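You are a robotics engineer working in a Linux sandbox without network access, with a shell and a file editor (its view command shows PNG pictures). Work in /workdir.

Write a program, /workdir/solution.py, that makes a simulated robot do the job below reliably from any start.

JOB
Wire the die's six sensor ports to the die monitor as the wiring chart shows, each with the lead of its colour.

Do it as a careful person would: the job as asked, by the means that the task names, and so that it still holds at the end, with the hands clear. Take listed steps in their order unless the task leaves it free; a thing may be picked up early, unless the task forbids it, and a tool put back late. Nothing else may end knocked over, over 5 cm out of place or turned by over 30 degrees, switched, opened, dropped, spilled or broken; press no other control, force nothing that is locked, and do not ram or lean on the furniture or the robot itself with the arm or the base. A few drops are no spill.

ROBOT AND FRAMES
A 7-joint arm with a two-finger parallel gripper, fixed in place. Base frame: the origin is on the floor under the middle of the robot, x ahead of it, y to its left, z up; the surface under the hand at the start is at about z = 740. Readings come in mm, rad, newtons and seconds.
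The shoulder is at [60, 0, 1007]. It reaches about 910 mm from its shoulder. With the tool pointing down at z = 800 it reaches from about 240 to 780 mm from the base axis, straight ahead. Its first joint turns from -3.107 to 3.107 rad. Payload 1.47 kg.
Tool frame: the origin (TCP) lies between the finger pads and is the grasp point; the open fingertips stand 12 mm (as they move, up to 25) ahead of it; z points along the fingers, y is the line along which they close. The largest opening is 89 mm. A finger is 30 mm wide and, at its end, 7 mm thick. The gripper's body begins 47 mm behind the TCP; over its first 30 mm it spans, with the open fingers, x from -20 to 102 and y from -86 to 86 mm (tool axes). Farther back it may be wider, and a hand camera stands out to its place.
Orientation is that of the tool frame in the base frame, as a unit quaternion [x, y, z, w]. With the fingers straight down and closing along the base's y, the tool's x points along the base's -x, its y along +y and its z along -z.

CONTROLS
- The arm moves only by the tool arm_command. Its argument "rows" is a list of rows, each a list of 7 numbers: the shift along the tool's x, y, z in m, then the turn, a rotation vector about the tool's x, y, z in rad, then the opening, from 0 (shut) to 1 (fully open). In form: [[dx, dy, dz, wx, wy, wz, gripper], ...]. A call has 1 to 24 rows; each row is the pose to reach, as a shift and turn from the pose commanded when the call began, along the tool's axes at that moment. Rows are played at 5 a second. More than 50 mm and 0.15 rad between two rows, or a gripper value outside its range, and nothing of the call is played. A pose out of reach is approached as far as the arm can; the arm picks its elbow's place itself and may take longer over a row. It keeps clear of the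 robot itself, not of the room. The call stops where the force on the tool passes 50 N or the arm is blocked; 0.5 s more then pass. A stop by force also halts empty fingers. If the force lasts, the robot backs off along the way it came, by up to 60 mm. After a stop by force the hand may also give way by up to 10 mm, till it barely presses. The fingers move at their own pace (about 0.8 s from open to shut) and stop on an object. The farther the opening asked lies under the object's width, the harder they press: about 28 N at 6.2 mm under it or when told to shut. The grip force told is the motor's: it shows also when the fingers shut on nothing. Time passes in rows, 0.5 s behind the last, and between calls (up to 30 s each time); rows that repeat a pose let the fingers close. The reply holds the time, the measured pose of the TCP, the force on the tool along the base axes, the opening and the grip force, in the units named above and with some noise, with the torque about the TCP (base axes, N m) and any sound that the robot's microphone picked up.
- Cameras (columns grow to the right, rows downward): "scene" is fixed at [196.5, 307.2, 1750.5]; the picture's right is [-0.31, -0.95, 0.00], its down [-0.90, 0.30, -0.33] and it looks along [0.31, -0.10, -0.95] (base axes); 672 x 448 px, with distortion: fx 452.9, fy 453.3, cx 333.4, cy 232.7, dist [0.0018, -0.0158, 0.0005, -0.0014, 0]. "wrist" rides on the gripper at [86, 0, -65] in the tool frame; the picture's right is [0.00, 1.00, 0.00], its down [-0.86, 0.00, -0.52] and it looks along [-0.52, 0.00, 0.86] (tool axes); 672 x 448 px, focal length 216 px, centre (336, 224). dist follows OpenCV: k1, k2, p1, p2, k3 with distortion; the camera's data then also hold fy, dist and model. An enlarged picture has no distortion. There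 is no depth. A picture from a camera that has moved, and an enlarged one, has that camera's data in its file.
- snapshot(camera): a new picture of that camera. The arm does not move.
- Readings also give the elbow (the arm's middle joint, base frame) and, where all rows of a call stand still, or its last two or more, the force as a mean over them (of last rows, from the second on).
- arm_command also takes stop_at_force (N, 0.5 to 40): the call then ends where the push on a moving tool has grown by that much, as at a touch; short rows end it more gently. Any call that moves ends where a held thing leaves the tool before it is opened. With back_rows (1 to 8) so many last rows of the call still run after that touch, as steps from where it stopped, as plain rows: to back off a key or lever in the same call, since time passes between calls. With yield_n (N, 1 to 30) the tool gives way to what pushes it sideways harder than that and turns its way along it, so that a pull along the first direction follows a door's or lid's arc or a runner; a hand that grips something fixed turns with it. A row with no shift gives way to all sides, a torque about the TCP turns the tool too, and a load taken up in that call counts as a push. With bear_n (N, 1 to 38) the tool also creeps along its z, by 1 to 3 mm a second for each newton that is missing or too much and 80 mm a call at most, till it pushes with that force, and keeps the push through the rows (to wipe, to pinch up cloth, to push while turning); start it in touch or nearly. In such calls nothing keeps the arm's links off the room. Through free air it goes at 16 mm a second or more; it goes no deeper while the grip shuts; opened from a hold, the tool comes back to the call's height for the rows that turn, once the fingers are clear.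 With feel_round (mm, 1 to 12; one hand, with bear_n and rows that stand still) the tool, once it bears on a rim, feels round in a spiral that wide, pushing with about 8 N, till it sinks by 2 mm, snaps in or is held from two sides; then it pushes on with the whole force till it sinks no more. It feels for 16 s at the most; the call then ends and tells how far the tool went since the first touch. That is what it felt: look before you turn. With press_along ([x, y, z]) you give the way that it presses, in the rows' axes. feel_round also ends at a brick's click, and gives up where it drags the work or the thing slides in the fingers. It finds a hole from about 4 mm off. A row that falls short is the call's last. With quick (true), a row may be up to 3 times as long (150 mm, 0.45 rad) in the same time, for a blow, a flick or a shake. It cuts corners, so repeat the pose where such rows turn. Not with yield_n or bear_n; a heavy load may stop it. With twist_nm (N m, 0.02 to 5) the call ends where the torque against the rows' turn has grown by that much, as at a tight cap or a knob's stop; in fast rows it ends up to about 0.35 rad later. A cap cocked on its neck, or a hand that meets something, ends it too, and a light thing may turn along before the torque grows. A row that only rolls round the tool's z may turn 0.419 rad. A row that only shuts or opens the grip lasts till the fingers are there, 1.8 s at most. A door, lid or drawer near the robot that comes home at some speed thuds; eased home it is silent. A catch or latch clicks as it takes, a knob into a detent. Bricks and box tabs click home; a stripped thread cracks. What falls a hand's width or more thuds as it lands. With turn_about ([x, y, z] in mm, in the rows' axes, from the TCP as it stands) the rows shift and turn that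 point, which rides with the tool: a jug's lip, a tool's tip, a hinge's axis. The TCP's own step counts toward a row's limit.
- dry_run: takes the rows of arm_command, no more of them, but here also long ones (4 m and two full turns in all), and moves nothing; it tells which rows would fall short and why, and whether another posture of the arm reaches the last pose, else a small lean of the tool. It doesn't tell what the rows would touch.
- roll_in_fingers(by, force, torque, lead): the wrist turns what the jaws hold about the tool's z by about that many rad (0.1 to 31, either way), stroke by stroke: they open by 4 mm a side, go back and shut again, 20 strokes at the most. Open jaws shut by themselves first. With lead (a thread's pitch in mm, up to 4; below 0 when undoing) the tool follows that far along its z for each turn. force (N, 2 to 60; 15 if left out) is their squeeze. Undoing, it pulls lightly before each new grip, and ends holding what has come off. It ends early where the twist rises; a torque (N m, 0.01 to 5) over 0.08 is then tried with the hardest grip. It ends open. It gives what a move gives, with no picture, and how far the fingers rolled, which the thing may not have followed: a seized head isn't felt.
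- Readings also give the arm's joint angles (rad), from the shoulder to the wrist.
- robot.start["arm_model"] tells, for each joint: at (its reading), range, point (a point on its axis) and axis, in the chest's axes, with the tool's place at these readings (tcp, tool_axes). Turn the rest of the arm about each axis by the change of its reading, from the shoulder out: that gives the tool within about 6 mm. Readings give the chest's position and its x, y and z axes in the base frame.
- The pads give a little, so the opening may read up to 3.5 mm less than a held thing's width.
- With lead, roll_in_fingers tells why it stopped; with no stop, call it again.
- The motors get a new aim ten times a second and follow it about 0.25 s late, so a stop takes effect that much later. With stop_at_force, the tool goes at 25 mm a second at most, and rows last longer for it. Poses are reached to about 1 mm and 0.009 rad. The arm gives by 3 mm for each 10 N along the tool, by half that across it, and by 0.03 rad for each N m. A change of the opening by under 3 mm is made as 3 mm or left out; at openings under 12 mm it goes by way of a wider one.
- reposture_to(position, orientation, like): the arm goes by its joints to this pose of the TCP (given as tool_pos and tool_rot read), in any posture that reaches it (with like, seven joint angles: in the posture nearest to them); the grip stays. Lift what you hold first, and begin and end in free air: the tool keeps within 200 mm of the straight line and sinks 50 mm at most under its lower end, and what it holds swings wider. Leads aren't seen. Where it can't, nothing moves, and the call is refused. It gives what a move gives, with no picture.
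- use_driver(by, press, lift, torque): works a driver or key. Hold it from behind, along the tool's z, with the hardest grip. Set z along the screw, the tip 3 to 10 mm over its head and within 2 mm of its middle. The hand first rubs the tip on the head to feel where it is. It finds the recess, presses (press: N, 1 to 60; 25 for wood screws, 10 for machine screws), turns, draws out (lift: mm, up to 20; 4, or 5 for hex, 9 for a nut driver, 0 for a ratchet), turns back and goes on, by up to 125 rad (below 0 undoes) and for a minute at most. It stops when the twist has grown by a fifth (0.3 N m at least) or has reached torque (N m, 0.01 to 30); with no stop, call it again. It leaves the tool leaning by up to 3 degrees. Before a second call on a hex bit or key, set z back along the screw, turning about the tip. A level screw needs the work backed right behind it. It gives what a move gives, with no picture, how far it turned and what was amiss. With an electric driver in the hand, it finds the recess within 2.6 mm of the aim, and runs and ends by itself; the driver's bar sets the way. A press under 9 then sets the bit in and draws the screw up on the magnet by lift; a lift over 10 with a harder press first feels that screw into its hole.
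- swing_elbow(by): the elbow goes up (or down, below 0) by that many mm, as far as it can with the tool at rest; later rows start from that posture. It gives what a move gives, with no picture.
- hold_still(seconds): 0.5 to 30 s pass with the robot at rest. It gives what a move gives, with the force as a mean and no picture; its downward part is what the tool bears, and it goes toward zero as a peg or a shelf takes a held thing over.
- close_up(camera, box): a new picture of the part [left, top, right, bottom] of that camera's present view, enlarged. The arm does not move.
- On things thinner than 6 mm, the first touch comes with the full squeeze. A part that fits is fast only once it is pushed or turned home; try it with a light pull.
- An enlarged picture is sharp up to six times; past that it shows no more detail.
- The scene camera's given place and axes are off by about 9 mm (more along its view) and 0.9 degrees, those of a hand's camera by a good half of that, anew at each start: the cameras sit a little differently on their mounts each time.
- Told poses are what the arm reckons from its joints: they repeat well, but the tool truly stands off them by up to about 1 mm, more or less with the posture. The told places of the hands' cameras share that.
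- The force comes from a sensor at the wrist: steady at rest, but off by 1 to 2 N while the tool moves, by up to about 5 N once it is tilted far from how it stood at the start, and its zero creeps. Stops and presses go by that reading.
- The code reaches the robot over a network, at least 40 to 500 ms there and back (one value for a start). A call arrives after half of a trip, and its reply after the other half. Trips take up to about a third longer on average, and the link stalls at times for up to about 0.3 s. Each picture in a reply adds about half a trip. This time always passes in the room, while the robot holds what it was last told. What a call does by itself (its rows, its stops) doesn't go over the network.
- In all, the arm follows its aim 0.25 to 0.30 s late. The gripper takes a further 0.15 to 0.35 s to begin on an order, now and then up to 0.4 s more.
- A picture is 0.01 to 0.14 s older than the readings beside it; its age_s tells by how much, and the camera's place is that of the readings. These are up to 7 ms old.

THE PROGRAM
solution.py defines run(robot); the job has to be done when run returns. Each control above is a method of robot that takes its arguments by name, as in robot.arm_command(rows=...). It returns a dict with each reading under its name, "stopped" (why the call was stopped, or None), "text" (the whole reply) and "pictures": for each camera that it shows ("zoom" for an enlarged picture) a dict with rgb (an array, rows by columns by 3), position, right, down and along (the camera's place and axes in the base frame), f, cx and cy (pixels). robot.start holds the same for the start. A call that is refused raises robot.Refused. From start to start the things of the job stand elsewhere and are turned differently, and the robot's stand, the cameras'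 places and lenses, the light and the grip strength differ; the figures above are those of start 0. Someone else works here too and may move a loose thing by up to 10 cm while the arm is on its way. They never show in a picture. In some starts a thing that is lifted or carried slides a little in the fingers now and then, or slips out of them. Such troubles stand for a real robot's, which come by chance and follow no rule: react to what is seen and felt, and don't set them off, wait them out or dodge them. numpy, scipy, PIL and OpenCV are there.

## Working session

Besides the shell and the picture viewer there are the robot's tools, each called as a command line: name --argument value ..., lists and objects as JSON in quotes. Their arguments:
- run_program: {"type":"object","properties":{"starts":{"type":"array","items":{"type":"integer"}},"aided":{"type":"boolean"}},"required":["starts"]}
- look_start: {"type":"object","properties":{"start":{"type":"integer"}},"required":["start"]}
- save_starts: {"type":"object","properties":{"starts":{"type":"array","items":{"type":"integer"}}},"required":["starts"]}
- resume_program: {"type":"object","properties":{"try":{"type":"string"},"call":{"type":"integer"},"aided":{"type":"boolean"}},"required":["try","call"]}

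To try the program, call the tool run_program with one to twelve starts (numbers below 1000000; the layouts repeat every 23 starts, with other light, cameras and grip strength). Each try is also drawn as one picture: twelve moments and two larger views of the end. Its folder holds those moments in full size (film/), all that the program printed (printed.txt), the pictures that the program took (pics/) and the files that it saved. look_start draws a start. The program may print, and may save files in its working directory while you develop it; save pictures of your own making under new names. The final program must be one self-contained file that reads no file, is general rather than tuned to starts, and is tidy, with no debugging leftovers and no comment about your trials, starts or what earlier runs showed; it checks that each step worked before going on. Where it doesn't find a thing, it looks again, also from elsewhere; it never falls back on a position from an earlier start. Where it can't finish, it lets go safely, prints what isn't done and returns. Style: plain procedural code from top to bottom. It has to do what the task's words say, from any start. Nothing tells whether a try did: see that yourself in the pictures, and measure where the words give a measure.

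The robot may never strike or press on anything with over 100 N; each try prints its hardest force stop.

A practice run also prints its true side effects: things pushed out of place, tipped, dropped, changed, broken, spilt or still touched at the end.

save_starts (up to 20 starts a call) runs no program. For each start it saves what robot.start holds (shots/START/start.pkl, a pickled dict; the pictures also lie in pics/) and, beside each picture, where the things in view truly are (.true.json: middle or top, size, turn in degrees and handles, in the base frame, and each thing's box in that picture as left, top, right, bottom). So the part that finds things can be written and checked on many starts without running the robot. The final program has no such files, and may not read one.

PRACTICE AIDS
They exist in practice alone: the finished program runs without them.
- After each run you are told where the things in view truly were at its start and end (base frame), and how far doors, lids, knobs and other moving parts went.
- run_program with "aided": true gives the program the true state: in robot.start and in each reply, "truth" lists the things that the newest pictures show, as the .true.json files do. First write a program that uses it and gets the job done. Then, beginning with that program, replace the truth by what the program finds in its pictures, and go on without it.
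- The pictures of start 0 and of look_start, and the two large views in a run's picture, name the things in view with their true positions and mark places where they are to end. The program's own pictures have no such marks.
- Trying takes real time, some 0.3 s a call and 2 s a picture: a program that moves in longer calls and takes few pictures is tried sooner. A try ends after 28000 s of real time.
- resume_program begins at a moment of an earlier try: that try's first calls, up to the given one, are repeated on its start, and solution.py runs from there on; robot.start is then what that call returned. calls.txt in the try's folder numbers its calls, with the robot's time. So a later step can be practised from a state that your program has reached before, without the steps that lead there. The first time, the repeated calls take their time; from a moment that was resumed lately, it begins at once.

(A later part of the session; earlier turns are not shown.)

```bash
cd /workdir && cat src/h_hand.py src/i_plan.py src/z_run.py
```

```text
# ---------------------------------------------------------------- handling a plug

def hand_points(opening):
    """Points on the surface of the fingers, the gripper's body and the camera, in the tool frame."""
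    points = [(x, y, z) for x in (45, 70, 91, 112) for y in (-22, 0, 22) for z in (-100, -75, -52)]
    for z in np.arange(25, -96, -6):
        half, out = (np.interp(z, HAND_SLICES[:, 0], HAND_SLICES[:, k]) for k in (1, 2))
        points += [(x, side * (opening / 2 + out), z) for x in (-half, 0, half) for side in (-1, 0, 1)]
    return np.array(points)


def grip_pose(plug, tilt, back=GRIP_BACK):
    """The pose that has the fingers' lowest corner on the bench beside a lying plug, so far back from its tip."""
    corner = (plug["tip"] - back * plug["axis"]) * [1, 1, 0] + state["bench"] * UP
    twist = np.clip(wrap(azimuth(-plug["axis"]) - outward(corner)), -172 * DEG, 172 * DEG)
    angles = np.array([outward(corner) + twist, -tilt, 0])
    return corner - hand_axes(angles) @ FINGER_CORNER, angles


def grip_tilt(plug):
    """The hand's tilt for taking a plug: the one for plugging it in, else upright, else None."""
    for tilt in (GRIP_TILT, 0.0):
        pos, angles = grip_pose(plug, tilt)
        if (box_gap(pos + hand_points(PLUG_OPENING) @ hand_axes(angles).T).min() > 4
                and posture_for(pos + 25 * UP, angles) is not None):
            return tilt
    return None


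def finger_room(scene, plug, back=GRIP_BACK):
    """How far other leads keep from where the fingers come down beside a plug, and their plugs from the fingers."""
    across = np.cross(UP, plug["axis"])
    feet = np.array([plug["tip"] - (back - a) * plug["axis"] + side * b * across
                     for a in (-1, 3, 7) for b in (9, 12, 15) for side in (-1, 1)])
    sides = np.array([plug["tip"] - a * plug["axis"] + side * 15 * across for a in (24, 34, 44) for side in (-1, 1)])
    room = room_at(scene, plug["colour"], feet).min()
    for other in sum(scene["plugs"].values(), []):
        if np.linalg.norm(other["tip"] - plug["tip"]) > 5:
            line = other["tip"] - np.outer([15, 25, 35, 42], other["axis"])
            room = min(room, np.linalg.norm(sides[:, None] - line, axis=2).min() - PLUG_RADIUS - 4)
    return room


def hover_over(pos, angles, height):
    """Bring the hand over a pose on the bench, farther out or in where it can't stand straight over it."""
    return any(swing_to(pos + height * UP + shift * heading(outward(pos)), angles) for shift in (0, 35, -35, 70, -70))


def look_closely(plug):
    """The plug near its expected place as the hand sees it now, and what lies around it."""
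    settle()
    view = picture_of(around(body_of(plug), 60))
    scene = map_leads([view], level_grid([*body_of(plug)[:2], state["bench"] + PLUG_RADIUS], 110, 110, 1.0))
    near = [found for found in scene["plugs"][plug["colour"]] if np.linalg.norm(body_of(found) - body_of(plug)) < 60]
    if not near:
        return None, scene
    found = fit_lying([view], near[0], 2.0)
    return (found if found["share"] > 0.5 else None), scene


def take(plug):
    """Take a lying plug by its body and lift it off the bench. True if the fingers hold it."""
    for _ in range(3):
        tilt = grip_tilt(plug)
        if tilt is None or not hover_over(*grip_pose(plug, tilt), 105):
            return False
        set_opening(PLUG_OPENING)
        expected, (plug, scene) = plug, look_closely(plug)
        if plug is None:
            return False
        if np.linalg.norm(plug["tip"] - expected["tip"]) < 20 and plug["axis"] @ expected["axis"] > 0.94:
            break
    tilt = grip_tilt(plug)
    if tilt is None:
        return False
    back = max((GRIP_BACK, GRIP_BACK - 4, GRIP_BACK + 3), key=lambda b: min(finger_room(scene, plug, b), 4))
    pos, angles = grip_pose(plug, tilt, back)
    glide(pos + 30 * UP, angles)
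    glide(pos - 4 * UP, angles, step=4, stop_at_force=4)
    height = state["pos"][2] - pos[2]
    if height < 9:
        glide([*pos[:2], state["pos"][2] + 1.3], angles)
        if 12 < set_opening(0)["width"] < 19 and glide(state["pos"] + 30 * UP, angles, stop_at_force=6):
            axis, under = (np.array([-np.cos(t), 0, np.sin(t)]) for t in (tilt, tilt + np.pi / 2))
            tip = FINGER_CORNER + back * axis + (height + 1.5 - PLUG_RADIUS) * under
            state["held"] = {"colour": plug["colour"], "tilt": tilt, "grasp": (tip, axis)}
            return holding()
    let_go()
    return False


def holding():
    return 11 < state["reply"]["width"] < 19


def let_go():
    """Open the fingers and lift them clear of the bench."""
    set_opening(PLUG_OPENING + 4)
    rise()


def rise():
    """Lift the hand over the boxes' height, and away from the robot where it is too near for that."""
    pos = state["pos"]
    spare = max(0.0, 270 - np.linalg.norm((pos - SHOULDER)[:2]))
    glide([*(pos + spare * heading(outward(pos)))[:2], max(pos[2], state["bench"] + 135)])


def see_held():
    """Look where the held plug sits in the fingers. True if it can be pushed home like that."""
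    tip, axis = state["held"]["grasp"]
    view = picture_of(around(state["pos"] + state["axes"] @ (tip - BODY_MIDDLE * axis), 30))
    tip, axis, match = fit_rims(corrected(dict(view, told=state["camera"][:2])), tip, axis)
    if match < 0.54:
        return False
    state["held"].update(grasp=(tip, axis), match=match)
    spare = (tip - FINGER_CORNER * [-1, 0, 1]) @ axis - PORT_DEPTH
    return 17 * DEG < np.arcsin(axis[2]) < 37 * DEG and spare > 2


def carry_to(point, yaw, tilt):
    """Carry the held plug over the bench, in front of the boxes. False if its lead holds it back or it is lost."""
    start = state["pos"]
    line = start + np.linspace(0, 1, 20)[:, None] * (point - start)
    if box_gap(line * [1, 1, 0] + state["bench"] * UP).min() < 60:
        front = np.array([min(start[0], boxes_middle()[0] - 150), start[1], max(start[2], point[2])])
        if not glide(front, stop_at_force=7) or not holding():
            return False
    angles = [outward(point) + wrap(yaw - outward(point)), -tilt, 0]
    return glide(point, angles, stop_at_force=7) and holding()


def set_down():
    """Lower the held plug onto the bench where the hand is, and let go of it."""
    angles = np.array([state["angles"][0], -state["held"]["tilt"], 0])
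    low = state["bench"] - (hand_axes(angles) @ FINGER_CORNER)[2]
    glide([*state["pos"][:2], low + 30], angles, stop_at_force=10)
    glide([*state["pos"][:2], low - 3], angles, step=4, stop_at_force=4)
    glide(state["pos"] + 1.3 * UP, angles)
    let_go()


def lay(spot, axis):
    """Lay the held plug down at a spot, pointing along axis."""
    pos, angles = grip_pose({"tip": spot + BODY_MIDDLE * axis, "axis": axis}, state["held"]["tilt"])
    arrived = carry_to(pos + 45 * UP, angles[0], state["held"]["tilt"])
    set_down()
    return arrived


def upright_pose(tip, yaw):
    """The pose that has the held plug pointing straight down with its tip at that place."""
    place, axis = state["held"]["grasp"]
    angles = np.array([yaw, np.pi / 2 - np.arcsin(axis[2]), 0])
    return tip - hand_axes(angles) @ place, angles


def held_tip():
    return state["pos"] + state["axes"] @ state["held"]["grasp"][0]


def port_yaw(name, port):
    """The bearing from which the hand comes to a port: near the arm's own, and between the port's neighbours."""
    return np.clip(outward(port), state["rows"][name][3] - 28 * DEG, state["rows"][name][3] + 28 * DEG)


def stand_off(port):
    """Go to where the hand waits in front of a port."""
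    return any(swing_to(*upright_pose(port - back * heading(outward(port)) + height * UP, outward(port)))
               for back, height in ((70, 60), (50, 70), (30, 85)))


def feed(aim, angles, drop):
    """Lower the held plug by a step, or raise it. Gives the force that it then bears.

    Under load the arm gives forward, which would turn the plug in the fingers, so its tip is kept over aim.
    Sideways it yields to the port.
    """
    forward, aside = heading(outward(aim)), heading(outward(aim) + np.pi / 2)
    force = state["reply"]["contact_force"] - state["weight"]
    ahead = 0.8 * (aim - held_tip()) @ forward - 0.2 * drop * (force[2] > 1)
    shift = ahead * forward + 0.15 * (force @ aside) * aside - drop * UP
    pitch = 0.8 * Rotation.from_matrix(state["axes"].T @ hand_axes(angles)).as_rotvec()[1]
    play([[*(state["axes"].T @ shift / 1000), 0, pitch, 0, state["grip"]]] * 3,
         turn_about=state["held"]["grasp"][0].tolist())
    return load()


def load():
    return state["reply"]["contact_force"][2] - state["weight"][2]


def bear(aim, angles, force, step):
    """Feed the held plug down until it bears this force or clicks. Gives how far it sank since it touched."""
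    touched = None
    for _ in range(14):
        if touched is None and load() > 1.5:
            touched = held_tip()[2]
        if load() > force or "snap" in state["sounds"] or held_tip()[2] < aim[2] - 17 or not holding():
            break
        feed(aim, angles, step)
    return 0.0 if touched is None else touched - held_tip()[2]


def relieve(aim, angles):
    """Raise the hand until it no longer presses on the plug."""
    for _ in range(8):
        if load() > 2.5:
            feed(aim, angles, -min(0.7 * load(), 8))


def push_home(port, yaw):
    """Feel for the hole with the plug that hangs just over a port, and push it in. True if it has clicked in."""
    state["weight"] = np.array(settle()["contact_force"])
    state["sounds"] = ""
    for turn in (None, 0, 180, -60, 120, -120, 60):
        aim = port if turn is None else port + 2.6 * heading(yaw + turn * DEG)
        pos, angles = upright_pose(aim + 3 * UP, yaw)
        glide(pos, angles)
        entered = bear(aim, angles, 8.5, 2.8) > 0.8
        if entered:
            bear(aim, angles, 27, 3.5)
        relieve(aim, angles)
        if "snap" in state["sounds"]:
            return True
        for _ in range(6):
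            if held_tip()[2] < port[2] + 2:
                feed(aim, angles, -4)
        if entered or not holding():
            break
    return False


def leave_port():
    """Let go of a plug that stands in its port, and draw the hand back and up."""
    set_opening(PLUG_OPENING)
    glide(state["pos"] - 35 * state["axes"][:, 2], stop_at_force=8)
    glide(state["pos"] - 45 * heading(state["angles"][0]) + 45 * UP, stop_at_force=8)


def plug_in(name):
    """Bring the held plug to its port in a box and push it in. Where that fails, the hand comes back with it."""
    colour = state["held"]["colour"]
    port = port_of(colour, name)
    before = port - 180 * heading(outward(port)) + 75 * UP
    if not state["held"]["tilt"] or not carry_to(before, outward(port), 10 * DEG):
        return False
    for _ in range(2):
        if not stand_off(port) or not holding():
            break
        settle()
        track_row(name, picture_of(around(port, 110)), 0.0)
        port = port_of(colour, name)
        if not see_held():
            break
        yaw = port_yaw(name, port)
        glide(*upright_pose(port - 45 * heading(yaw) + 14 * UP, yaw))
        if glide(*upright_pose(port + 5 * UP, yaw), stop_at_force=8) and holding() and push_home(port, yaw):
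            state["plugged"].add((colour, name))
            leave_port()
            return True
        glide(state["pos"] + 10 * UP, stop_at_force=10)
        glide(state["pos"] - 45 * heading(yaw) + 25 * UP, stop_at_force=10)
    swing_to(before, np.array([outward(port), -10 * DEG, 0]))
    return False


# ---------------------------------------------------------------- choosing the next step

def spot_cost(scene, colour, spots):
    """How bad these places are for a loose plug: 0 where it is in easy reach, safe on the bench and by itself."""
    middle, reach = boxes_middle(), np.linalg.norm((spots - SHOULDER)[..., :2], axis=-1)
    lacks = (75 - box_gap(spots), spots[..., 0] - middle[0] + 30, state["front"] + 5 - spots[..., 0],
             np.abs(spots[..., 1] - middle[1]) - 420, 215 - reach, reach - 720)
    return 3 * np.clip(lacks, 0, None).sum(axis=0) + 0.5 * np.clip(30 - room_at(scene, colour, spots), 0, None)


def trailed(ends, anchors, length):
    """Where loose ends come to lie when their leads' other ends go to the anchors, and how slack that leaves them."""
    away = (ends - anchors) * [1, 1, 0]
    distance = np.linalg.norm(away, axis=-1, keepdims=True) + 1e-6
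    return ends + away * (length / distance - 1), np.clip(length - distance[..., 0], 0, None)


def trail_cost(scene, colour, ends, name):
    """How badly a loose end will lie once its lead's other plug is in that box."""
    spots, slack = trailed(ends, port_of(colour, name), PORT_SPAN)
    drag = np.linalg.norm(spots - ends, axis=-1)
    return spot_cost(scene, colour, spots) + 0.05 * drag + 0.6 * np.clip(slack - 25, 0, None)


def other_end(scene, plug):
    """Where the other plug of a loose lead lies, or is likely to."""
    others = [other for other in scene["plugs"][plug["colour"]] if other is not plug]
    if others:
        return body_of(others[0])
    cable = scene["grid"][scene["masks"][plug["colour"]]] - body_of(plug)
    way = cable[np.linalg.norm(cable, axis=1).argmax()] if len(cable) else -plug["axis"]
    return body_of(plug) + LEAD_SPAN * unit(way)


def best_spot(scene, plug):
    """Where to lay a plug so that its lead can be plugged in best: the cost, the spot and the plug's axis there."""
    colour, spots = plug["colour"], scene["grid"][::15, ::15].reshape(-1, 3)
    costs = spot_cost(scene, colour, spots) + 0.03 * np.linalg.norm(spots - body_of(plug), axis=1)
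    if len(open_ends(colour)) == 1:
        port = port_of(colour, next(name for name in BOXES if name not in open_ends(colour)))
        ends = np.broadcast_to(port, spots.shape)
        costs += np.abs(np.linalg.norm((spots - port)[:, :2], axis=1) - PORT_SPAN + 20)
    else:
        ends, slack = trailed(other_end(scene, plug), spots, LEAD_SPAN)
        costs += 0.5 * slack + spot_cost(scene, colour, ends) / 2
        costs += np.min([trail_cost(scene, colour, end, name) for end in (spots, ends) for name in BOXES], axis=0)
    best = costs.argmin()
    return costs[best], spots[best], unit((spots[best] - ends[best]) * [1, 1, 0])


def span(colour):
    return np.linalg.norm(port_of(colour, "die") - port_of(colour, "monitor"))


def choose(scene):
    """The next step, as a plug to take and the box to put it in (None to lay it elsewhere); None if there is none.

    A lead that is half plugged in comes first, then those that lie on top and in front of the others.
    """
    steps = []
    for colour, plugs in scene["plugs"].items():
        for plug in plugs:
            tilt = grip_tilt(plug)
            if tilt is None:
                continue
            cost = 9 * np.clip(4 - finger_room(scene, plug), 0, None)
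            cost += 60 * sum(np.linalg.norm(body_of(plug) - place) < 30 for place in state["failures"])
            if len(open_ends(colour)) == 1:
                steps.append((cost - 150, plug, open_ends(colour)[0] if tilt else None))
                continue
            end = other_end(scene, plug)
            cost += 25 * max(scene["pieces"][colour] - 1, 0) + 1.5 * (span(colour) - min(map(span, scene["plugs"])))
            steps.append((cost + 60 + best_spot(scene, plug)[0], plug, None))
            if tilt and len(plugs) == 2:
                steps += [(cost + trail_cost(scene, colour, end, name), plug, name) for name in BOXES]
    return min(steps, key=lambda step: step[0])[1:] if steps else None


# ---------------------------------------------------------------- the job

def begin(robot):
    state.clear()
    state.update(robot=robot, model={key: np.array(value, float) for key, value in robot.start["arm_model"].items()},
                 chest=np.array(robot.start["chest position"], float), grip=1.0, mount=np.zeros(6), bench=740.0,
                 front=-np.inf, plugged=set(), failures=[], wiring={}, sounds="")
    note(robot.start)
    lens = as_view(robot.start["pictures"]["wrist"])
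    state["camera"] = (state["axes"].T @ (lens["eye"] - state["pos"]), state["axes"].T @ lens["axes"], lens)


def wire_all():
    for _ in range(30):
        if len(state["plugged"]) == 2 * len(COLOURS):
            return
        for aside in (0, 200, -200):
            scene = survey_bench(aside)
            step = scene and choose(scene)
            if step:
                break
        else:
            return
        plug, name = step
        if not take(plug):
            state["failures"].append(body_of(plug))
        elif name is None or not plug_in(name):
            if not lay(*best_spot(scene, plug)[1:]):
                state["failures"].append(body_of(plug))


def run(robot):
    begin(robot)
    if not survey_ports():
        print("Not done: the ports of the die and the monitor were not found.")
        return
    state["front"] = boxes_middle()[0] - 330
    scene = survey_bench()
    state["front"] = min(plug["tip"][0] for plug in sum(scene["plugs"].values(), []) if plug["score"] > 0.9)
    state["wiring"] = read_chart()
    if not state["wiring"]:
        print("Not done: the wiring chart could not be read.")
        return
    wire_all()
```

```bash
cd /workdir && cat src/d_ports.py src/g_bench.py
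```

```text
# ---------------------------------------------------------------- ports

def find_rings(view, middle, half_x, half_y, spacing=0.7):
    """The rings of the free ports on the level of middle, as (point, how yellow it is around)."""
    grid = level_grid(middle, half_x, half_y, spacing)
    top = sample(view["rgb"], view, grid).astype(np.float32)
    n = int((PORT_RADIUS + 4) / spacing)
    radius = np.hypot(*np.mgrid[-n:n + 1, -n:n + 1]) * spacing
    ring = np.clip((PORT_RADIUS - radius) / spacing + 0.5, 0, 1) * np.clip((radius - 6) / spacing + 0.5, 0, 1)
    match = cv2.matchTemplate(top[..., 2], ring.astype(np.float32), cv2.TM_CCOEFF_NORMED)
    peaks = (match == ndimage.maximum_filter(match, n)) & (match > 0.68)
    rings = []
    for i, j in np.argwhere(peaks[1:-1, 1:-1]) + 1:
        fine = [0.5 * (a - c) / min(a - 2 * b + c, -1e-6) for a, b, c in (match[i - 1:i + 2, j], match[i, j - 1:j + 2])]
        red, _, blue = np.median(top[i:i + 2 * n + 1, j:j + 2 * n + 1][radius > PORT_RADIUS + 2], axis=0)
        rings.append((grid[i + n, j + n] - spacing * np.array([*fine, 0]), (red - blue) / (red + blue + 20)))
    return rings


def row_ports(row):
    """The six ports of a row (x, y, z, bearing of its back, rise to the left), from left to right."""
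    return row[:3] + np.outer(2.5 - np.arange(6), heading(row[3] + np.pi / 2) + row[4] * UP) * PORT_PITCH


def find_rows(rings):
    """The die's and the monitor's row of ports among the rings, as far as all six are seen."""
    rows = {}
    for name, yellow in (("die", True), ("monitor", False)):
        points = np.array([point for point, tint in rings if (tint > 0.25) == yellow])
        for left in points:
            for right in points:
                span = left - right
                if span[1] > 0 and abs(np.linalg.norm(span) / (5 * PORT_PITCH) - 1) < 0.08:
                    even = np.linspace(left, right, 6)
                    if np.linalg.norm(even[:, None] - points, axis=2).min(axis=1).max() < 3:
                        rows[name] = np.array([*(left + right) / 2, azimuth(span) - np.pi / 2, 0.0])
    return rows


def sight_ports(view, name):
    """The ports of a box that a view shows near their known places, as (index, point)."""
    ports = row_ports(state["rows"][name])
    sightings = []
    for point, tint in find_rings(view, state["rows"][name][:3], 75, 135):
        misses = np.linalg.norm(ports - point, axis=1)
        if misses.min() < 0.45 * PORT_PITCH and (tint > 0.25) == (name == "die"):
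            sightings.append((misses.argmin(), point))
    return sightings


def calibrate(views):
    """Fit the camera's mount and both rows to the ports seen from several sides. Gives the usual miss."""
    names = list(state["rows"])
    seen = []
    for view in views:
        for k, name in enumerate(names):
            sightings = sight_ports(view, name)
            if len(sightings) >= 2:
                seen.append((view, k, [i for i, _ in sightings], project(view, np.array([p for _, p in sightings]))))

    def misses(guess):
        parts = [guess[:3] * 0.15, guess[3:6] * 80, guess[10::5] * 10]
        for view, k, indices, pixels in seen:
            ports = row_ports(guess[6 + 5 * k:11 + 5 * k])[indices]
            scale = np.linalg.norm(ports - view["eye"], axis=1, keepdims=True) / view["f"]
            parts.append(((project(corrected(view, guess[:6]), ports) - pixels) * scale).ravel())
        return np.concatenate(parts)

    fit = least_squares(misses, np.concatenate([state["mount"], *state["rows"].values()]), loss="soft_l1",
                        f_scale=0.7, x_scale="jac")
    state["mount"] = fit.x[:6]
    state["rows"] = {name: fit.x[6 + 5 * k:11 + 5 * k] for k, name in enumerate(names)}
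    state["bench"] = min(row[2] for row in state["rows"].values()) - BOX_HEIGHT
    return np.percentile(np.abs(fit.fun), 75) if len(seen) >= len(views) else np.inf


def free_ports(name):
    return sorted(ports[name] for colour, ports in state["wiring"].items() if (colour, name) not in state["plugged"])


def track_row(name, view, slack):
    """Follow a box by the rings of its free ports, if it stands more than slack off. True if they show its place."""
    row, free = state["rows"][name], free_ports(name)
    rings = np.array([point[0] + 1j * point[1] for point, tint in find_rings(view, row[:3], 140, 220)
                      if (tint > 0.25) == (name == "die")])
    if not free or not len(rings):
        return False
    along = 1j * (2.5 - np.array(free)) * PORT_PITCH
    middle, turn = row[0] + 1j * row[1], np.exp(1j * row[3])
    turns = [turn] + [(a - b) / (along[0] - along[-1]) for a in rings for b in rings if a != b and len(free) > 1]
    places = [(middle, turn)] + [(ring - t / abs(t) * along[0], t / abs(t)) for t in turns for ring in rings
                                 if abs(t / turn - 1) < 0.7]
    best = None
    for centre, way in places:
        gaps = rings - (centre + way * along)[:, None]
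        gaps = gaps[np.arange(len(free)), np.abs(gaps).argmin(axis=1)]
        seen = np.abs(gaps) < 7
        moved = abs(centre - middle) + 100 * abs(way - turn)
        if seen.any() and (moved == 0 or seen.all()) and moved < 190 and (not best or seen.sum() - moved / 200 > best[0]):
            best = (seen.sum() - moved / 200, centre, way, along[seen], (centre + way * along + gaps)[seen])
    if not best:
        return False
    _, centre, way, along, found = best
    if np.ptp(along.imag) > 1.5 * PORT_PITCH:
        way = np.exp(1j * np.angle(np.vdot(along - along.mean(), found)))
    centre = (found - way * along).mean()
    if abs(centre - middle) + 60 * abs(way - turn) > slack:
        state["rows"][name] = np.array([centre.real, centre.imag, row[2], np.angle(way), row[4]])
    return True


def box_frame(name, points):
    """Points as (behind the row, to its left, over the bench)."""
    row = state["rows"][name]
    return (points - [*row[:2], state["bench"]]) @ np.column_stack([heading(row[3]), heading(row[3] + np.pi / 2), UP])


def box_gap(points):
    """How far points are from the boxes, the plugs that stand in them and the chart behind them."""
    gap = boxes_middle()[0] + 90 - points[..., 0] + np.clip(np.abs(points[..., 1] - boxes_middle()[1]) - 330, 0, None)
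    for name, (front, back, half) in BOXES.items():
        local = box_frame(name, points)
        solids = [([front, -half, 0], [back, half, BOX_HEIGHT])]
        if any(box == name for _, box in state["plugged"]):
            solids.append(([-8, -100, 0], [8, 100, BOX_HEIGHT + 70]))
        for low, high in solids:
            gap = np.minimum(gap, np.linalg.norm(local - np.clip(local, low, high), axis=-1))
    return gap


def boxes_middle():
    return np.mean([row[:3] for row in state["rows"].values()], axis=0)


def row_corners(name):
    return np.vstack([around(port, 28) for port in row_ports(state["rows"][name])[[0, 5]]])


def find_boxes():
    """Look down on the bench until both rows of ports are found. Gives the views that showed them."""
    level = state["bench"] + BOX_HEIGHT
    for x, y, lean in ((430, 120, 10), (500, 250, 5), (500, 0, 5), (380, 170, 0)):
        if not swing_to(*viewing_pose(np.array([x, y, level + 400]), 0, lean * DEG)):
            continue
        settle()
        rows, views = {}, []
        for aside in (50, 250, -150):
            middle = np.array([x + 220, y + aside, level])
            views.append(picture_of(around(middle, 200), 2.0))
            rows = {**find_rows(find_rings(views[-1], middle, 260, 350, 1.0)), **rows}
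            if len(rows) == 2:
                state["rows"] = rows
                return views
    return []


def survey_ports():
    """Find both boxes, then view their ports from several sides to calibrate the hand camera."""
    for _ in range(2):
        views = find_boxes()
        if not views:
            continue
        for name, yaw, lean, eye in (("die", 80, -45, (-50, 120, 250)), ("die", -90, -45, (-50, -120, 250)),
                                     ("die", 0, -25, (-30, 0, 230)), ("die", 0, 28, (-110, 0, 180)),
                                     ("monitor", 0, 28, (-110, -40, 180)), ("monitor", 0, -5, (-110, -120, 230)),
                                     ("monitor", -80, -35, (-90, -100, 240))):
            poses = [viewing_pose(state["rows"][name][:3] + eye + [shift, 0, 0], yaw * DEG, lean * DEG)
                     for shift in (0, -50, 50, -100)]
            if any(swing_to(*pose) for pose in poses):
                settle()
                views.append(picture_of(row_corners(name)))
        if len(views) >= 5:
            calibrate(views)
            if calibrate([corrected(view) for view in views]) < 1.5:
                return True
    return False


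# ---------------------------------------------------------------- what lies on the bench

def open_ends(colour):
    """The boxes that a lead is still to be plugged into."""
    return [name for name in BOXES if (colour, name) not in state["plugged"]]


def port_of(colour, name):
    return row_ports(state["rows"][name])[state["wiring"][colour][name]]


def bench_in(view, grid):
    """Which points of a level grid a view shows, with no box in the way."""
    hidden = np.zeros(view["rgb"].shape[:2], np.uint8)
    for name, (front, back, half) in BOXES.items():
        row = state["rows"][name]
        corners = np.array([row[:3] + a * heading(row[3]) + b * heading(row[3] + np.pi / 2) - c * UP
                            for a in (front, back) for b in (-half, half) for c in (0, BOX_HEIGHT)])
        if ((corners - view["eye"]) @ view["axes"][:, 2]).min() > 20:
            cv2.fillConvexPoly(hidden, cv2.convexHull(project(view, corners).astype(np.int32)), 255)
    return sample(255 - hidden, view, grid) == 255


def map_leads(views, grid):
    """The unfinished leads in a level grid of 1 mm: their colour maps, their plugs and the room around them."""
    top, seen = np.zeros(grid.shape, np.uint8), np.zeros(grid.shape[:2], bool)
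    for view in views:
        shown = sample(np.full(view["rgb"].shape[:2], 255, np.uint8), view, grid) == 255
        top[shown], seen[shown] = sample(view["rgb"], view, grid)[shown], bench_in(view, grid)[shown]
    seen &= grid[..., 0] > state["front"] - 25
    top[~seen] = np.median(top[seen], axis=0) if seen.any() else 0
    scene = {"grid": grid, "masks": {}, "plugs": {}, "pieces": {}}
    for colour in filter(open_ends, COLOURS):
        shown = colour_map(top, colour) * seen
        scene["plugs"][colour] = spot_plugs(shown, grid, colour)[:len(open_ends(colour))]
        mask = cv2.morphologyEx((shown > 0.5).astype(np.uint8), cv2.MORPH_OPEN, np.ones((3, 3)))
        _, labels, stats, _ = cv2.connectedComponentsWithStats(mask)
        long = np.flatnonzero(stats[1:, 2:4].max(axis=1) > 22) + 1
        scene["masks"][colour], scene["pieces"][colour] = np.isin(labels, long), len(long)
    scene["room"] = {}
    for colour in scene["masks"]:
        others = sum((mask for other, mask in scene["masks"].items() if other != colour), np.zeros(seen.shape))
        scene["room"][colour] = cv2.distanceTransform((others == 0).astype(np.uint8), cv2.DIST_L2, 3)
    return scene


def room_at(scene, colour, points):
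    """How far points on the bench are from the leads of other colours."""
    cells = np.moveaxis((scene["grid"][0, 0] - points)[..., :2], -1, 0)
    return ndimage.map_coordinates(scene["room"][colour], cells.reshape(2, -1), order=1, cval=99).reshape(cells.shape[1:])


def survey_bench(aside=0.0):
    """Look down on the whole bench from over its middle, or from so far to the left of it."""
    middle = boxes_middle()
    eye = middle + [-200, aside, 400]
    set_opening(FULL_OPENING)
    if not any(swing_to(*viewing_pose(eye + shift, -outward(eye), -9 * DEG))
               for shift in ([0, 0, 0], [-40, -aside / 3, -30], [30, 0, -40])):
        return None
    settle()
    halves = [middle + [-140, side, -BOX_HEIGHT] for side in (-270, 270)]
    views = [picture_of([half + [270, 290, 0], half - [230, 290, 0]]) for half in halves]
    if "grey" not in state:
        balance(views)
    for name, view in zip(BOXES, views):
        track_row(name, view, 8.0)
    return map_leads(views, level_grid([middle[0] - 150, middle[1], state["bench"] + PLUG_RADIUS], 260, 560, 1.0))
```

```bash
cd /workdir && cat src/e_plugs.py src/f_chart.py
```

```text
# ---------------------------------------------------------------- finding plugs
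# A plug is a dict of its colour, its pin's tip and the axis that points out of the pin.

def balance(views):
    """Take the colour of the bench, which fills most of these views, for grey."""
    pixels = np.vstack([view["rgb"][::4, ::4].reshape(-1, 3) for view in views]) + 4.0
    state["grey"] = np.median(pixels / pixels[:, 1:2], axis=0).astype(np.float32)


def likeness(rgb, colour):
    """How much each pixel has the colour: 0 to 1, or for white a level that counts only against its surroundings."""
    rgb = cv2.GaussianBlur(rgb.astype(np.float32), (0, 0), 0.7) / state["grey"]
    hue, saturation, value = cv2.split(cv2.cvtColor(rgb, cv2.COLOR_RGB2HSV))
    saturation = saturation * value / (value + 8)
    if colour == "white":
        warmth = np.clip((rgb[..., 0] - rgb[..., 2]) / (value + 8), -0.08, 0.06)
        return 1.2 * np.log(value + 8) + 6 * warmth - 5 * np.clip(saturation - 0.14, 0, 0.3)
    middle, spread = HUES[colour]
    off = np.abs((hue - middle + 180) % 360 - 180)
    return np.clip((saturation - 0.1) / 0.4, 0, 1) * np.clip((spread - off) / 4, 0, 1)


def colour_map(rgb, colour):
    """Where a level picture of 1 mm a pixel shows a lead's colour, from 0 to 1."""
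    level = likeness(rgb, colour)
    if colour != "white":
        return level
    ground = np.maximum(level, likeness(np.dstack([rgb.min(axis=2)] * 3), colour))
    ground = cv2.medianBlur(np.clip(ground * 35, 0, 255).astype(np.uint8), 51) / np.float32(35)
    return np.clip((level - ground - 0.12) / 0.3, 0, 1)


def plug_pattern():
    """Points (along the axis from the body's middle, across) and weights that tell a lying plug from the rest."""
    parts = (((-10, 10), (-4, 0, 4), 0.7), ((-34, -16), (0,), 0.4), ((-34, -22), (-8, 8), -0.3),
             ((-10, 10), (-14, 14), -0.4), ((20, 32), (-3, 3), -0.4))
    points = [[(a, b) for a in np.linspace(*along, 6) for b in across] for along, across, _ in parts]
    return np.vstack(points), np.concatenate([[part[2] / len(p)] * len(p) for part, p in zip(parts, points)])


def spot_plugs(shown, grid, colour):
    """The plugs in a colour map over a level grid, the likeliest first."""
    thick = cv2.GaussianBlur(shown, (0, 0), 4.5)
    pattern, weights = plug_pattern()
    turns = np.arange(0, 2 * np.pi, 7.5 * DEG)
    turned = (pattern @ [1, 1j]) * np.exp(1j * turns)[:, None]
    shifts = (np.arange(-6, 7, 2)[:, None] + 1j * np.arange(-4, 5, 2)).ravel() * np.exp(1j * turns)[:, None]
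    found = []
    for i, j in np.argwhere((thick == ndimage.maximum_filter(thick, 21)) & (thick > 0.5)):
        if any(np.linalg.norm(grid[i, j] - body_of(plug)) < 12 for plug in found):
            continue
        offsets = shifts[:, :, None] + turned[:, None]
        scores = ndimage.map_coordinates(shown, [i - offsets.real, j - offsets.imag], order=1) @ weights
        k, m = np.unravel_index(scores.argmax(), scores.shape)
        if scores[k, m] > 0.55:
            axis = heading(turns[k])
            tip = grid[i, j] + [shifts[k, m].real, shifts[k, m].imag, 0] + BODY_MIDDLE * axis
            found.append({"colour": colour, "tip": tip, "axis": axis, "score": scores[k, m]})
    found.sort(key=lambda plug: -plug["score"])
    return [plug for k, plug in enumerate(found)
            if all(np.linalg.norm(body_of(plug) - body_of(other)) > 14 for other in found[:k])]


def body_of(plug):
    return plug["tip"] - BODY_MIDDLE * plug["axis"]


def plug_outline(tip, axis, eye):
    """Points on the outline of a plug's coloured body as seen from eye, and the way outward at each."""
    aside = np.cross(axis, eye - tip)
    graze = np.arccos(min(PLUG_RADIUS / np.linalg.norm(aside), 1))
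    aside = unit(aside)
    facing = np.cross(aside, axis)
    rear = 0.5 + np.clip((tip - BODY_END * axis - eye) @ axis / 25, -1, 1) / 2
    sides = np.linspace(BODY_START + 2.5, BODY_END - 2.5, 6)
    back = np.r_[sides, sides, [BODY_START] * 7, [BODY_END] * 4]
    turn = np.r_[[graze] * 6, [-graze] * 6, np.linspace(-0.9, 0.9, 7),
                 np.array([0.85, 1.05, -0.85, -1.05]) * (1 - 2 * round(rear)) + np.pi * round(rear)]
    radial = np.outer(np.cos(turn), facing) + np.outer(np.sin(turn), aside)
    radius = PLUG_RADIUS - np.r_[[0] * 12, [0.3] * 7, [0.6] * 4]
    outward = np.vstack([radial[:12], [axis] * 7, [-axis] * 4])
    return tip - np.outer(back, axis) + radial * radius[:, None], outward


def fit_outline(views, colour, place, spread, reaches=(5.0, 3.0, 1.5)):
    """Fit a plug's outline to the edges of its colour in the views.

    place(x) gives the plug's tip and axis for the unknowns x, whose likely size is spread.
    Gives the tip, the axis and the share of the outline that lies on an edge.
    """
    levels = [likeness(view["rgb"], colour) for view in views]
    guess = np.zeros(len(spread))
    for reach in reaches:
        edges = []
        for view, level in zip(views, levels):
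            points, outward = plug_outline(*place(guess), view["eye"])
            pixels = project(view, points)
            normals = project(view, points + outward) - pixels
            normals /= np.linalg.norm(normals, axis=1, keepdims=True) + 1e-9
            scale = view["f"] / ((points[0] - view["eye"]) @ view["axes"][:, 2])
            spacing = max(0.12, 0.4 / scale)
            steps = np.arange(-reach - 1, reach + 1, spacing)
            lines = pixels[:, None] + normals[:, None] * steps[:, None] * scale - 0.5
            profiles = ndimage.map_coordinates(level, [lines[..., 1], lines[..., 0]], order=1, mode="nearest")
            drops = -ndimage.gaussian_filter1d(profiles, 2.5, axis=1, order=1) * 6.3
            best = (drops * np.exp(-0.5 * (steps / reach) ** 2)).argmax(axis=1)
            weights = np.clip(drops[np.arange(len(best)), best] / 0.2 - 0.25, 0, 1) * min(1.0, scale / 3)
            edges.append((view, pixels + normals * steps[best, None] * scale, normals / scale, weights))

        def gaps(x):
            return [((project(view, plug_outline(*place(x), view["eye"])[0]) - pixels) * normals).sum(axis=1)
                    for view, pixels, normals, _ in edges]

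        def misses(x):
            return np.concatenate([*(gap * edge[3] for gap, edge in zip(gaps(x), edges)), 0.3 * x / spread])

        guess = least_squares(misses, guess, loss="cauchy", f_scale=0.2 * reach, x_scale=spread, max_nfev=15).x
    _, _, normals, weights = edges[-1]
    fitting = (np.abs(gaps(guess)[-1]) < 0.5 + 0.5 * np.linalg.norm(normals, axis=1)) & (weights > 0.3 * weights.max())
    return *place(guess), fitting.mean()


def fit_lying(views, plug, rise=0.3):
    """A plug on the bench, placed exactly; rise is how far it may be from lying flat."""
    middle, bearing, pitch = body_of(plug), azimuth(plug["axis"]), np.arcsin(plug["axis"][2])

    def place(x):
        axis = heading(bearing + x[3]) * np.cos(pitch + x[4]) + UP * np.sin(pitch + x[4])
        return middle + x[:3] + BODY_MIDDLE * axis, axis

    tip, axis, share = fit_outline(views, plug["colour"], place, np.array([8, 8, rise, 0.3, rise / 60]))
    return dict(plug, tip=tip, axis=axis, share=share)


def edge_field(rgb, blur):
    """The products of a picture's gradients (xx, 2xy, yy), in units that its grain stays under."""
    gy, gx = np.gradient(cv2.GaussianBlur(np.sqrt(rgb.astype(np.float32) + 5), (0, 0), blur), axis=(0, 1))
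    field = np.dstack([(gx * gx).sum(axis=2), 2 * (gx * gy).sum(axis=2), (gy * gy).sum(axis=2)])
    return field / (9 * np.median(field[..., 0] + field[..., 2]) + 1e-6)


def rim_match(view, field, places):
    """How well edges run along the rims of a plug at these places (x, y, z of its rear face, tilt), from 0 to 1."""
    x, y, z, tilt = places.T[..., None, None]
    back, radius, arc = RIMS.T[..., None]
    turn = arc * np.linspace(-1, 1, 13)
    along, over = REAR_FACE - back, radius * np.cos(turn)
    pixels = project(view, np.stack([x - along * np.cos(tilt) - over * np.sin(tilt), y + radius * np.sin(turn),
                                     z + along * np.sin(tilt) - over * np.cos(tilt)], axis=-1))
    dx, dy = np.moveaxis(np.gradient(pixels, axis=2), -1, 0)
    read = cv2.remap(field, (pixels.reshape(len(places), -1, 2) - 0.5).astype(np.float32), None, cv2.INTER_LINEAR)
    xx, xy, yy = np.moveaxis(read.reshape(*dx.shape, 3), -1, 0)
    across = np.clip(xx * dy * dy - xy * dx * dy + yy * dx * dx, 0, None) / (dx * dx + dy * dy)
    return (np.sqrt(across) / (1 + np.sqrt(xx + yy))).mean(axis=(1, 2))


def fit_rims(view, tip, axis):
    """Fit a plug between the fingers to a view in the tool frame, from where it was. Gives tip, axis and match."""
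    known = np.r_[tip - REAR_FACE * axis, np.arcsin(axis[2])]
    sight = unit((known[:3] - view["eye"]) * [1, 0, 1])
    ways = np.array([[*sight, 0], [0, 1, 0, 0], [sight[2], 0, -sight[0], 0], [0, 0, 0, DEG]])
    places = np.array([[*known[:3], tilt * DEG] for tilt in (-10, 0, 10, 20, 30, 40)] + [known])
    for blur, steps, counts in ((2.0, (5, 0.8, 0.4, 1.5), (2, 1, 22, 3)), (1.4, (1.6, 0.25, 0.15, 0.6), (2, 2, 2, 2)),
                                (1.0, (0.7, 0.1, 0.06, 0.3), (2, 1, 2, 2)), (1.0, (0.3, 0.05, 0.03, 0.12), (2, 1, 2, 2))):
        field = edge_field(view["rgb"], blur)
        shifts = np.stack(np.meshgrid(*[step * np.arange(-n, n + 1) for step, n in zip(steps, counts)]), axis=-1)
        for k in range(len(places) - (blur == 2.0)):
            near = places[k] + shifts.reshape(-1, 4) @ ways
            places[k] = near[rim_match(view, field, near).argmax()]
    matches = rim_match(view, field, places)
    best = (matches - 0.25 * np.abs(places[:, 3] - known[3]).clip(0, 0.3)).argmax()
    axis = np.array([-np.cos(places[best, 3]), 0, np.sin(places[best, 3])])
    return places[best, :3] + REAR_FACE * axis, axis, matches[best]


# ---------------------------------------------------------------- the chart

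def glyph(mask):
    """The ink of one character, brought to a common size and contrast."""
    x, y, width, height = cv2.boundingRect(mask.astype(np.uint8))
    ink = cv2.resize(mask[y:y + height, x:x + width].astype(np.float32), (16, 24), interpolation=cv2.INTER_AREA)
    ink = cv2.GaussianBlur(ink, (0, 0), 1.2).ravel()
    return unit(ink - ink.mean())


def recognise(masks, characters):
    """Which of the characters each mask shows, none of them twice, and the poorest match."""
    models = []
    for character in characters:
        drawn = cv2.putText(np.zeros((120, 120), np.uint8), character, (20, 95), cv2.FONT_HERSHEY_SIMPLEX, 3, 1, 11)
        if character == "1":
            drawn[90:101, 30:85] = 1
        models.append(glyph(drawn > 0))
    match = np.array([glyph(mask) for mask in masks]) @ np.transpose(models)
    rows, columns = linear_sum_assignment(-match)
    return columns.tolist(), match[rows, columns].min()


def find_swatch(face, paper, colour):
    """The middle, the way along and the size of the chart's patch of one colour; None if it isn't seen."""
    mask = cv2.morphologyEx((likeness(face, colour) > 0.4).astype(np.uint8), cv2.MORPH_CLOSE, np.ones((5, 5)))
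    for outline in sorted(cv2.findContours(mask, cv2.RETR_EXTERNAL, cv2.CHAIN_APPROX_SIMPLE)[0],
                          key=cv2.contourArea, reverse=True)[:8]:
        corners = cv2.boxPoints(cv2.minAreaRect(outline))
        short, long = sorted([corners[1] - corners[0], corners[2] - corners[1]], key=np.linalg.norm)
        height, width, middle = np.linalg.norm(short), np.linalg.norm(long), corners.mean(axis=0)
        beside = middle + np.outer([-0.75, -0.65, 0.65, 0.75], long)
        if (height > 15 and 2.5 < width / height < 6 and cv2.contourArea(outline) > 0.6 * width * height
                and ndimage.map_coordinates(paper, beside.T[::-1], order=0).all()):
            return middle, unit(long) * np.sign(long[0]), width, height
    return None


def chart_in(view):
    """The wiring that a view shows (None if it can't be read) and the places of the patches that it shows.

    The wiring holds the index of the die's and the monitor's port for each colour.
    The white lead's patch looks like the paper, so it takes the two ports that are left.
    """
    foot = boxes_middle() * [1, 1, 0] + [130, 0, state["bench"]]
    grid = (foot + np.arange(380, 0, -0.7)[:, None, None] * np.array([0.2, 0, 1])
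            + np.arange(380, -380, -0.7)[None, :, None] * np.array([0, 1, 0]))
    face = sample(view["rgb"], view, grid)
    pale = face.min(axis=2)
    level = cv2.morphologyEx(pale, cv2.MORPH_CLOSE, np.ones((21, 21)))
    paper = level > 0.5 * np.percentile(level, 97)
    _, labels, stats, middles = cv2.connectedComponentsWithStats(((pale < 0.6 * level) & paper).astype(np.uint8))
    letters, digits, patches = [], [], []
    for middle, way, width, height in filter(None, (find_swatch(face, paper, colour) for colour in HUES)):
        patches.append(grid[int(middle[1]), int(middle[0])])
        along, across = (middles - middle) @ way / width, (middles - middle) @ [-way[1], way[0]] / height
        wide, tall = stats[:, 2] / height, stats[:, 3] / height
        large = (np.abs(across) < 0.75) & (tall > 0.65) & (tall < 1.4) & (wide > 0.3) & (wide < 1.4)
        left = np.flatnonzero(large & (along > -2.5) & (along < -1))
        right = np.flatnonzero(large & (along > 0.6) & (along < 1.5))
        if len(left) and len(right):
            letters.append(labels == left[along[left].argmin()])
            digits.append(labels == right[along[right].argmin()])
    if len(letters) < len(HUES):
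        return None, patches
    (die, letter_match), (monitor, digit_match) = recognise(letters, "ABCDEF"), recognise(digits, "123456")
    if min(letter_match, digit_match) < 0.3:
        return None, patches
    die, monitor = (ports + [i for i in range(6) if i not in ports] for ports in (die, monitor))
    return {colour: {"die": a, "monitor": b} for colour, a, b in zip(COLOURS, die, monitor)}, patches


def read_chart():
    """Look at the chart behind the boxes until two pictures give the same wiring."""
    middle, readings = boxes_middle(), []
    for eye in ((-110, 0, 240), (-90, -70, 280), (-110, 80, 260), (-160, 0, 300)):
        if not swing_to(*viewing_pose(middle + eye, 0, 35 * DEG)):
            continue
        corners = middle + [[190, 280, 260], [190, -280, 260], [130, 0, -50]]
        for _ in range(2):
            wiring, patches = chart_in(picture_of(corners))
            if wiring and wiring in readings:
                return wiring
            readings.append(wiring)
            if patches:
                corners = np.vstack([np.add(patches, [0, 210, 45]), np.add(patches, [0, -130, -45])])
    return next(filter(None, readings[::-1]), None)
```

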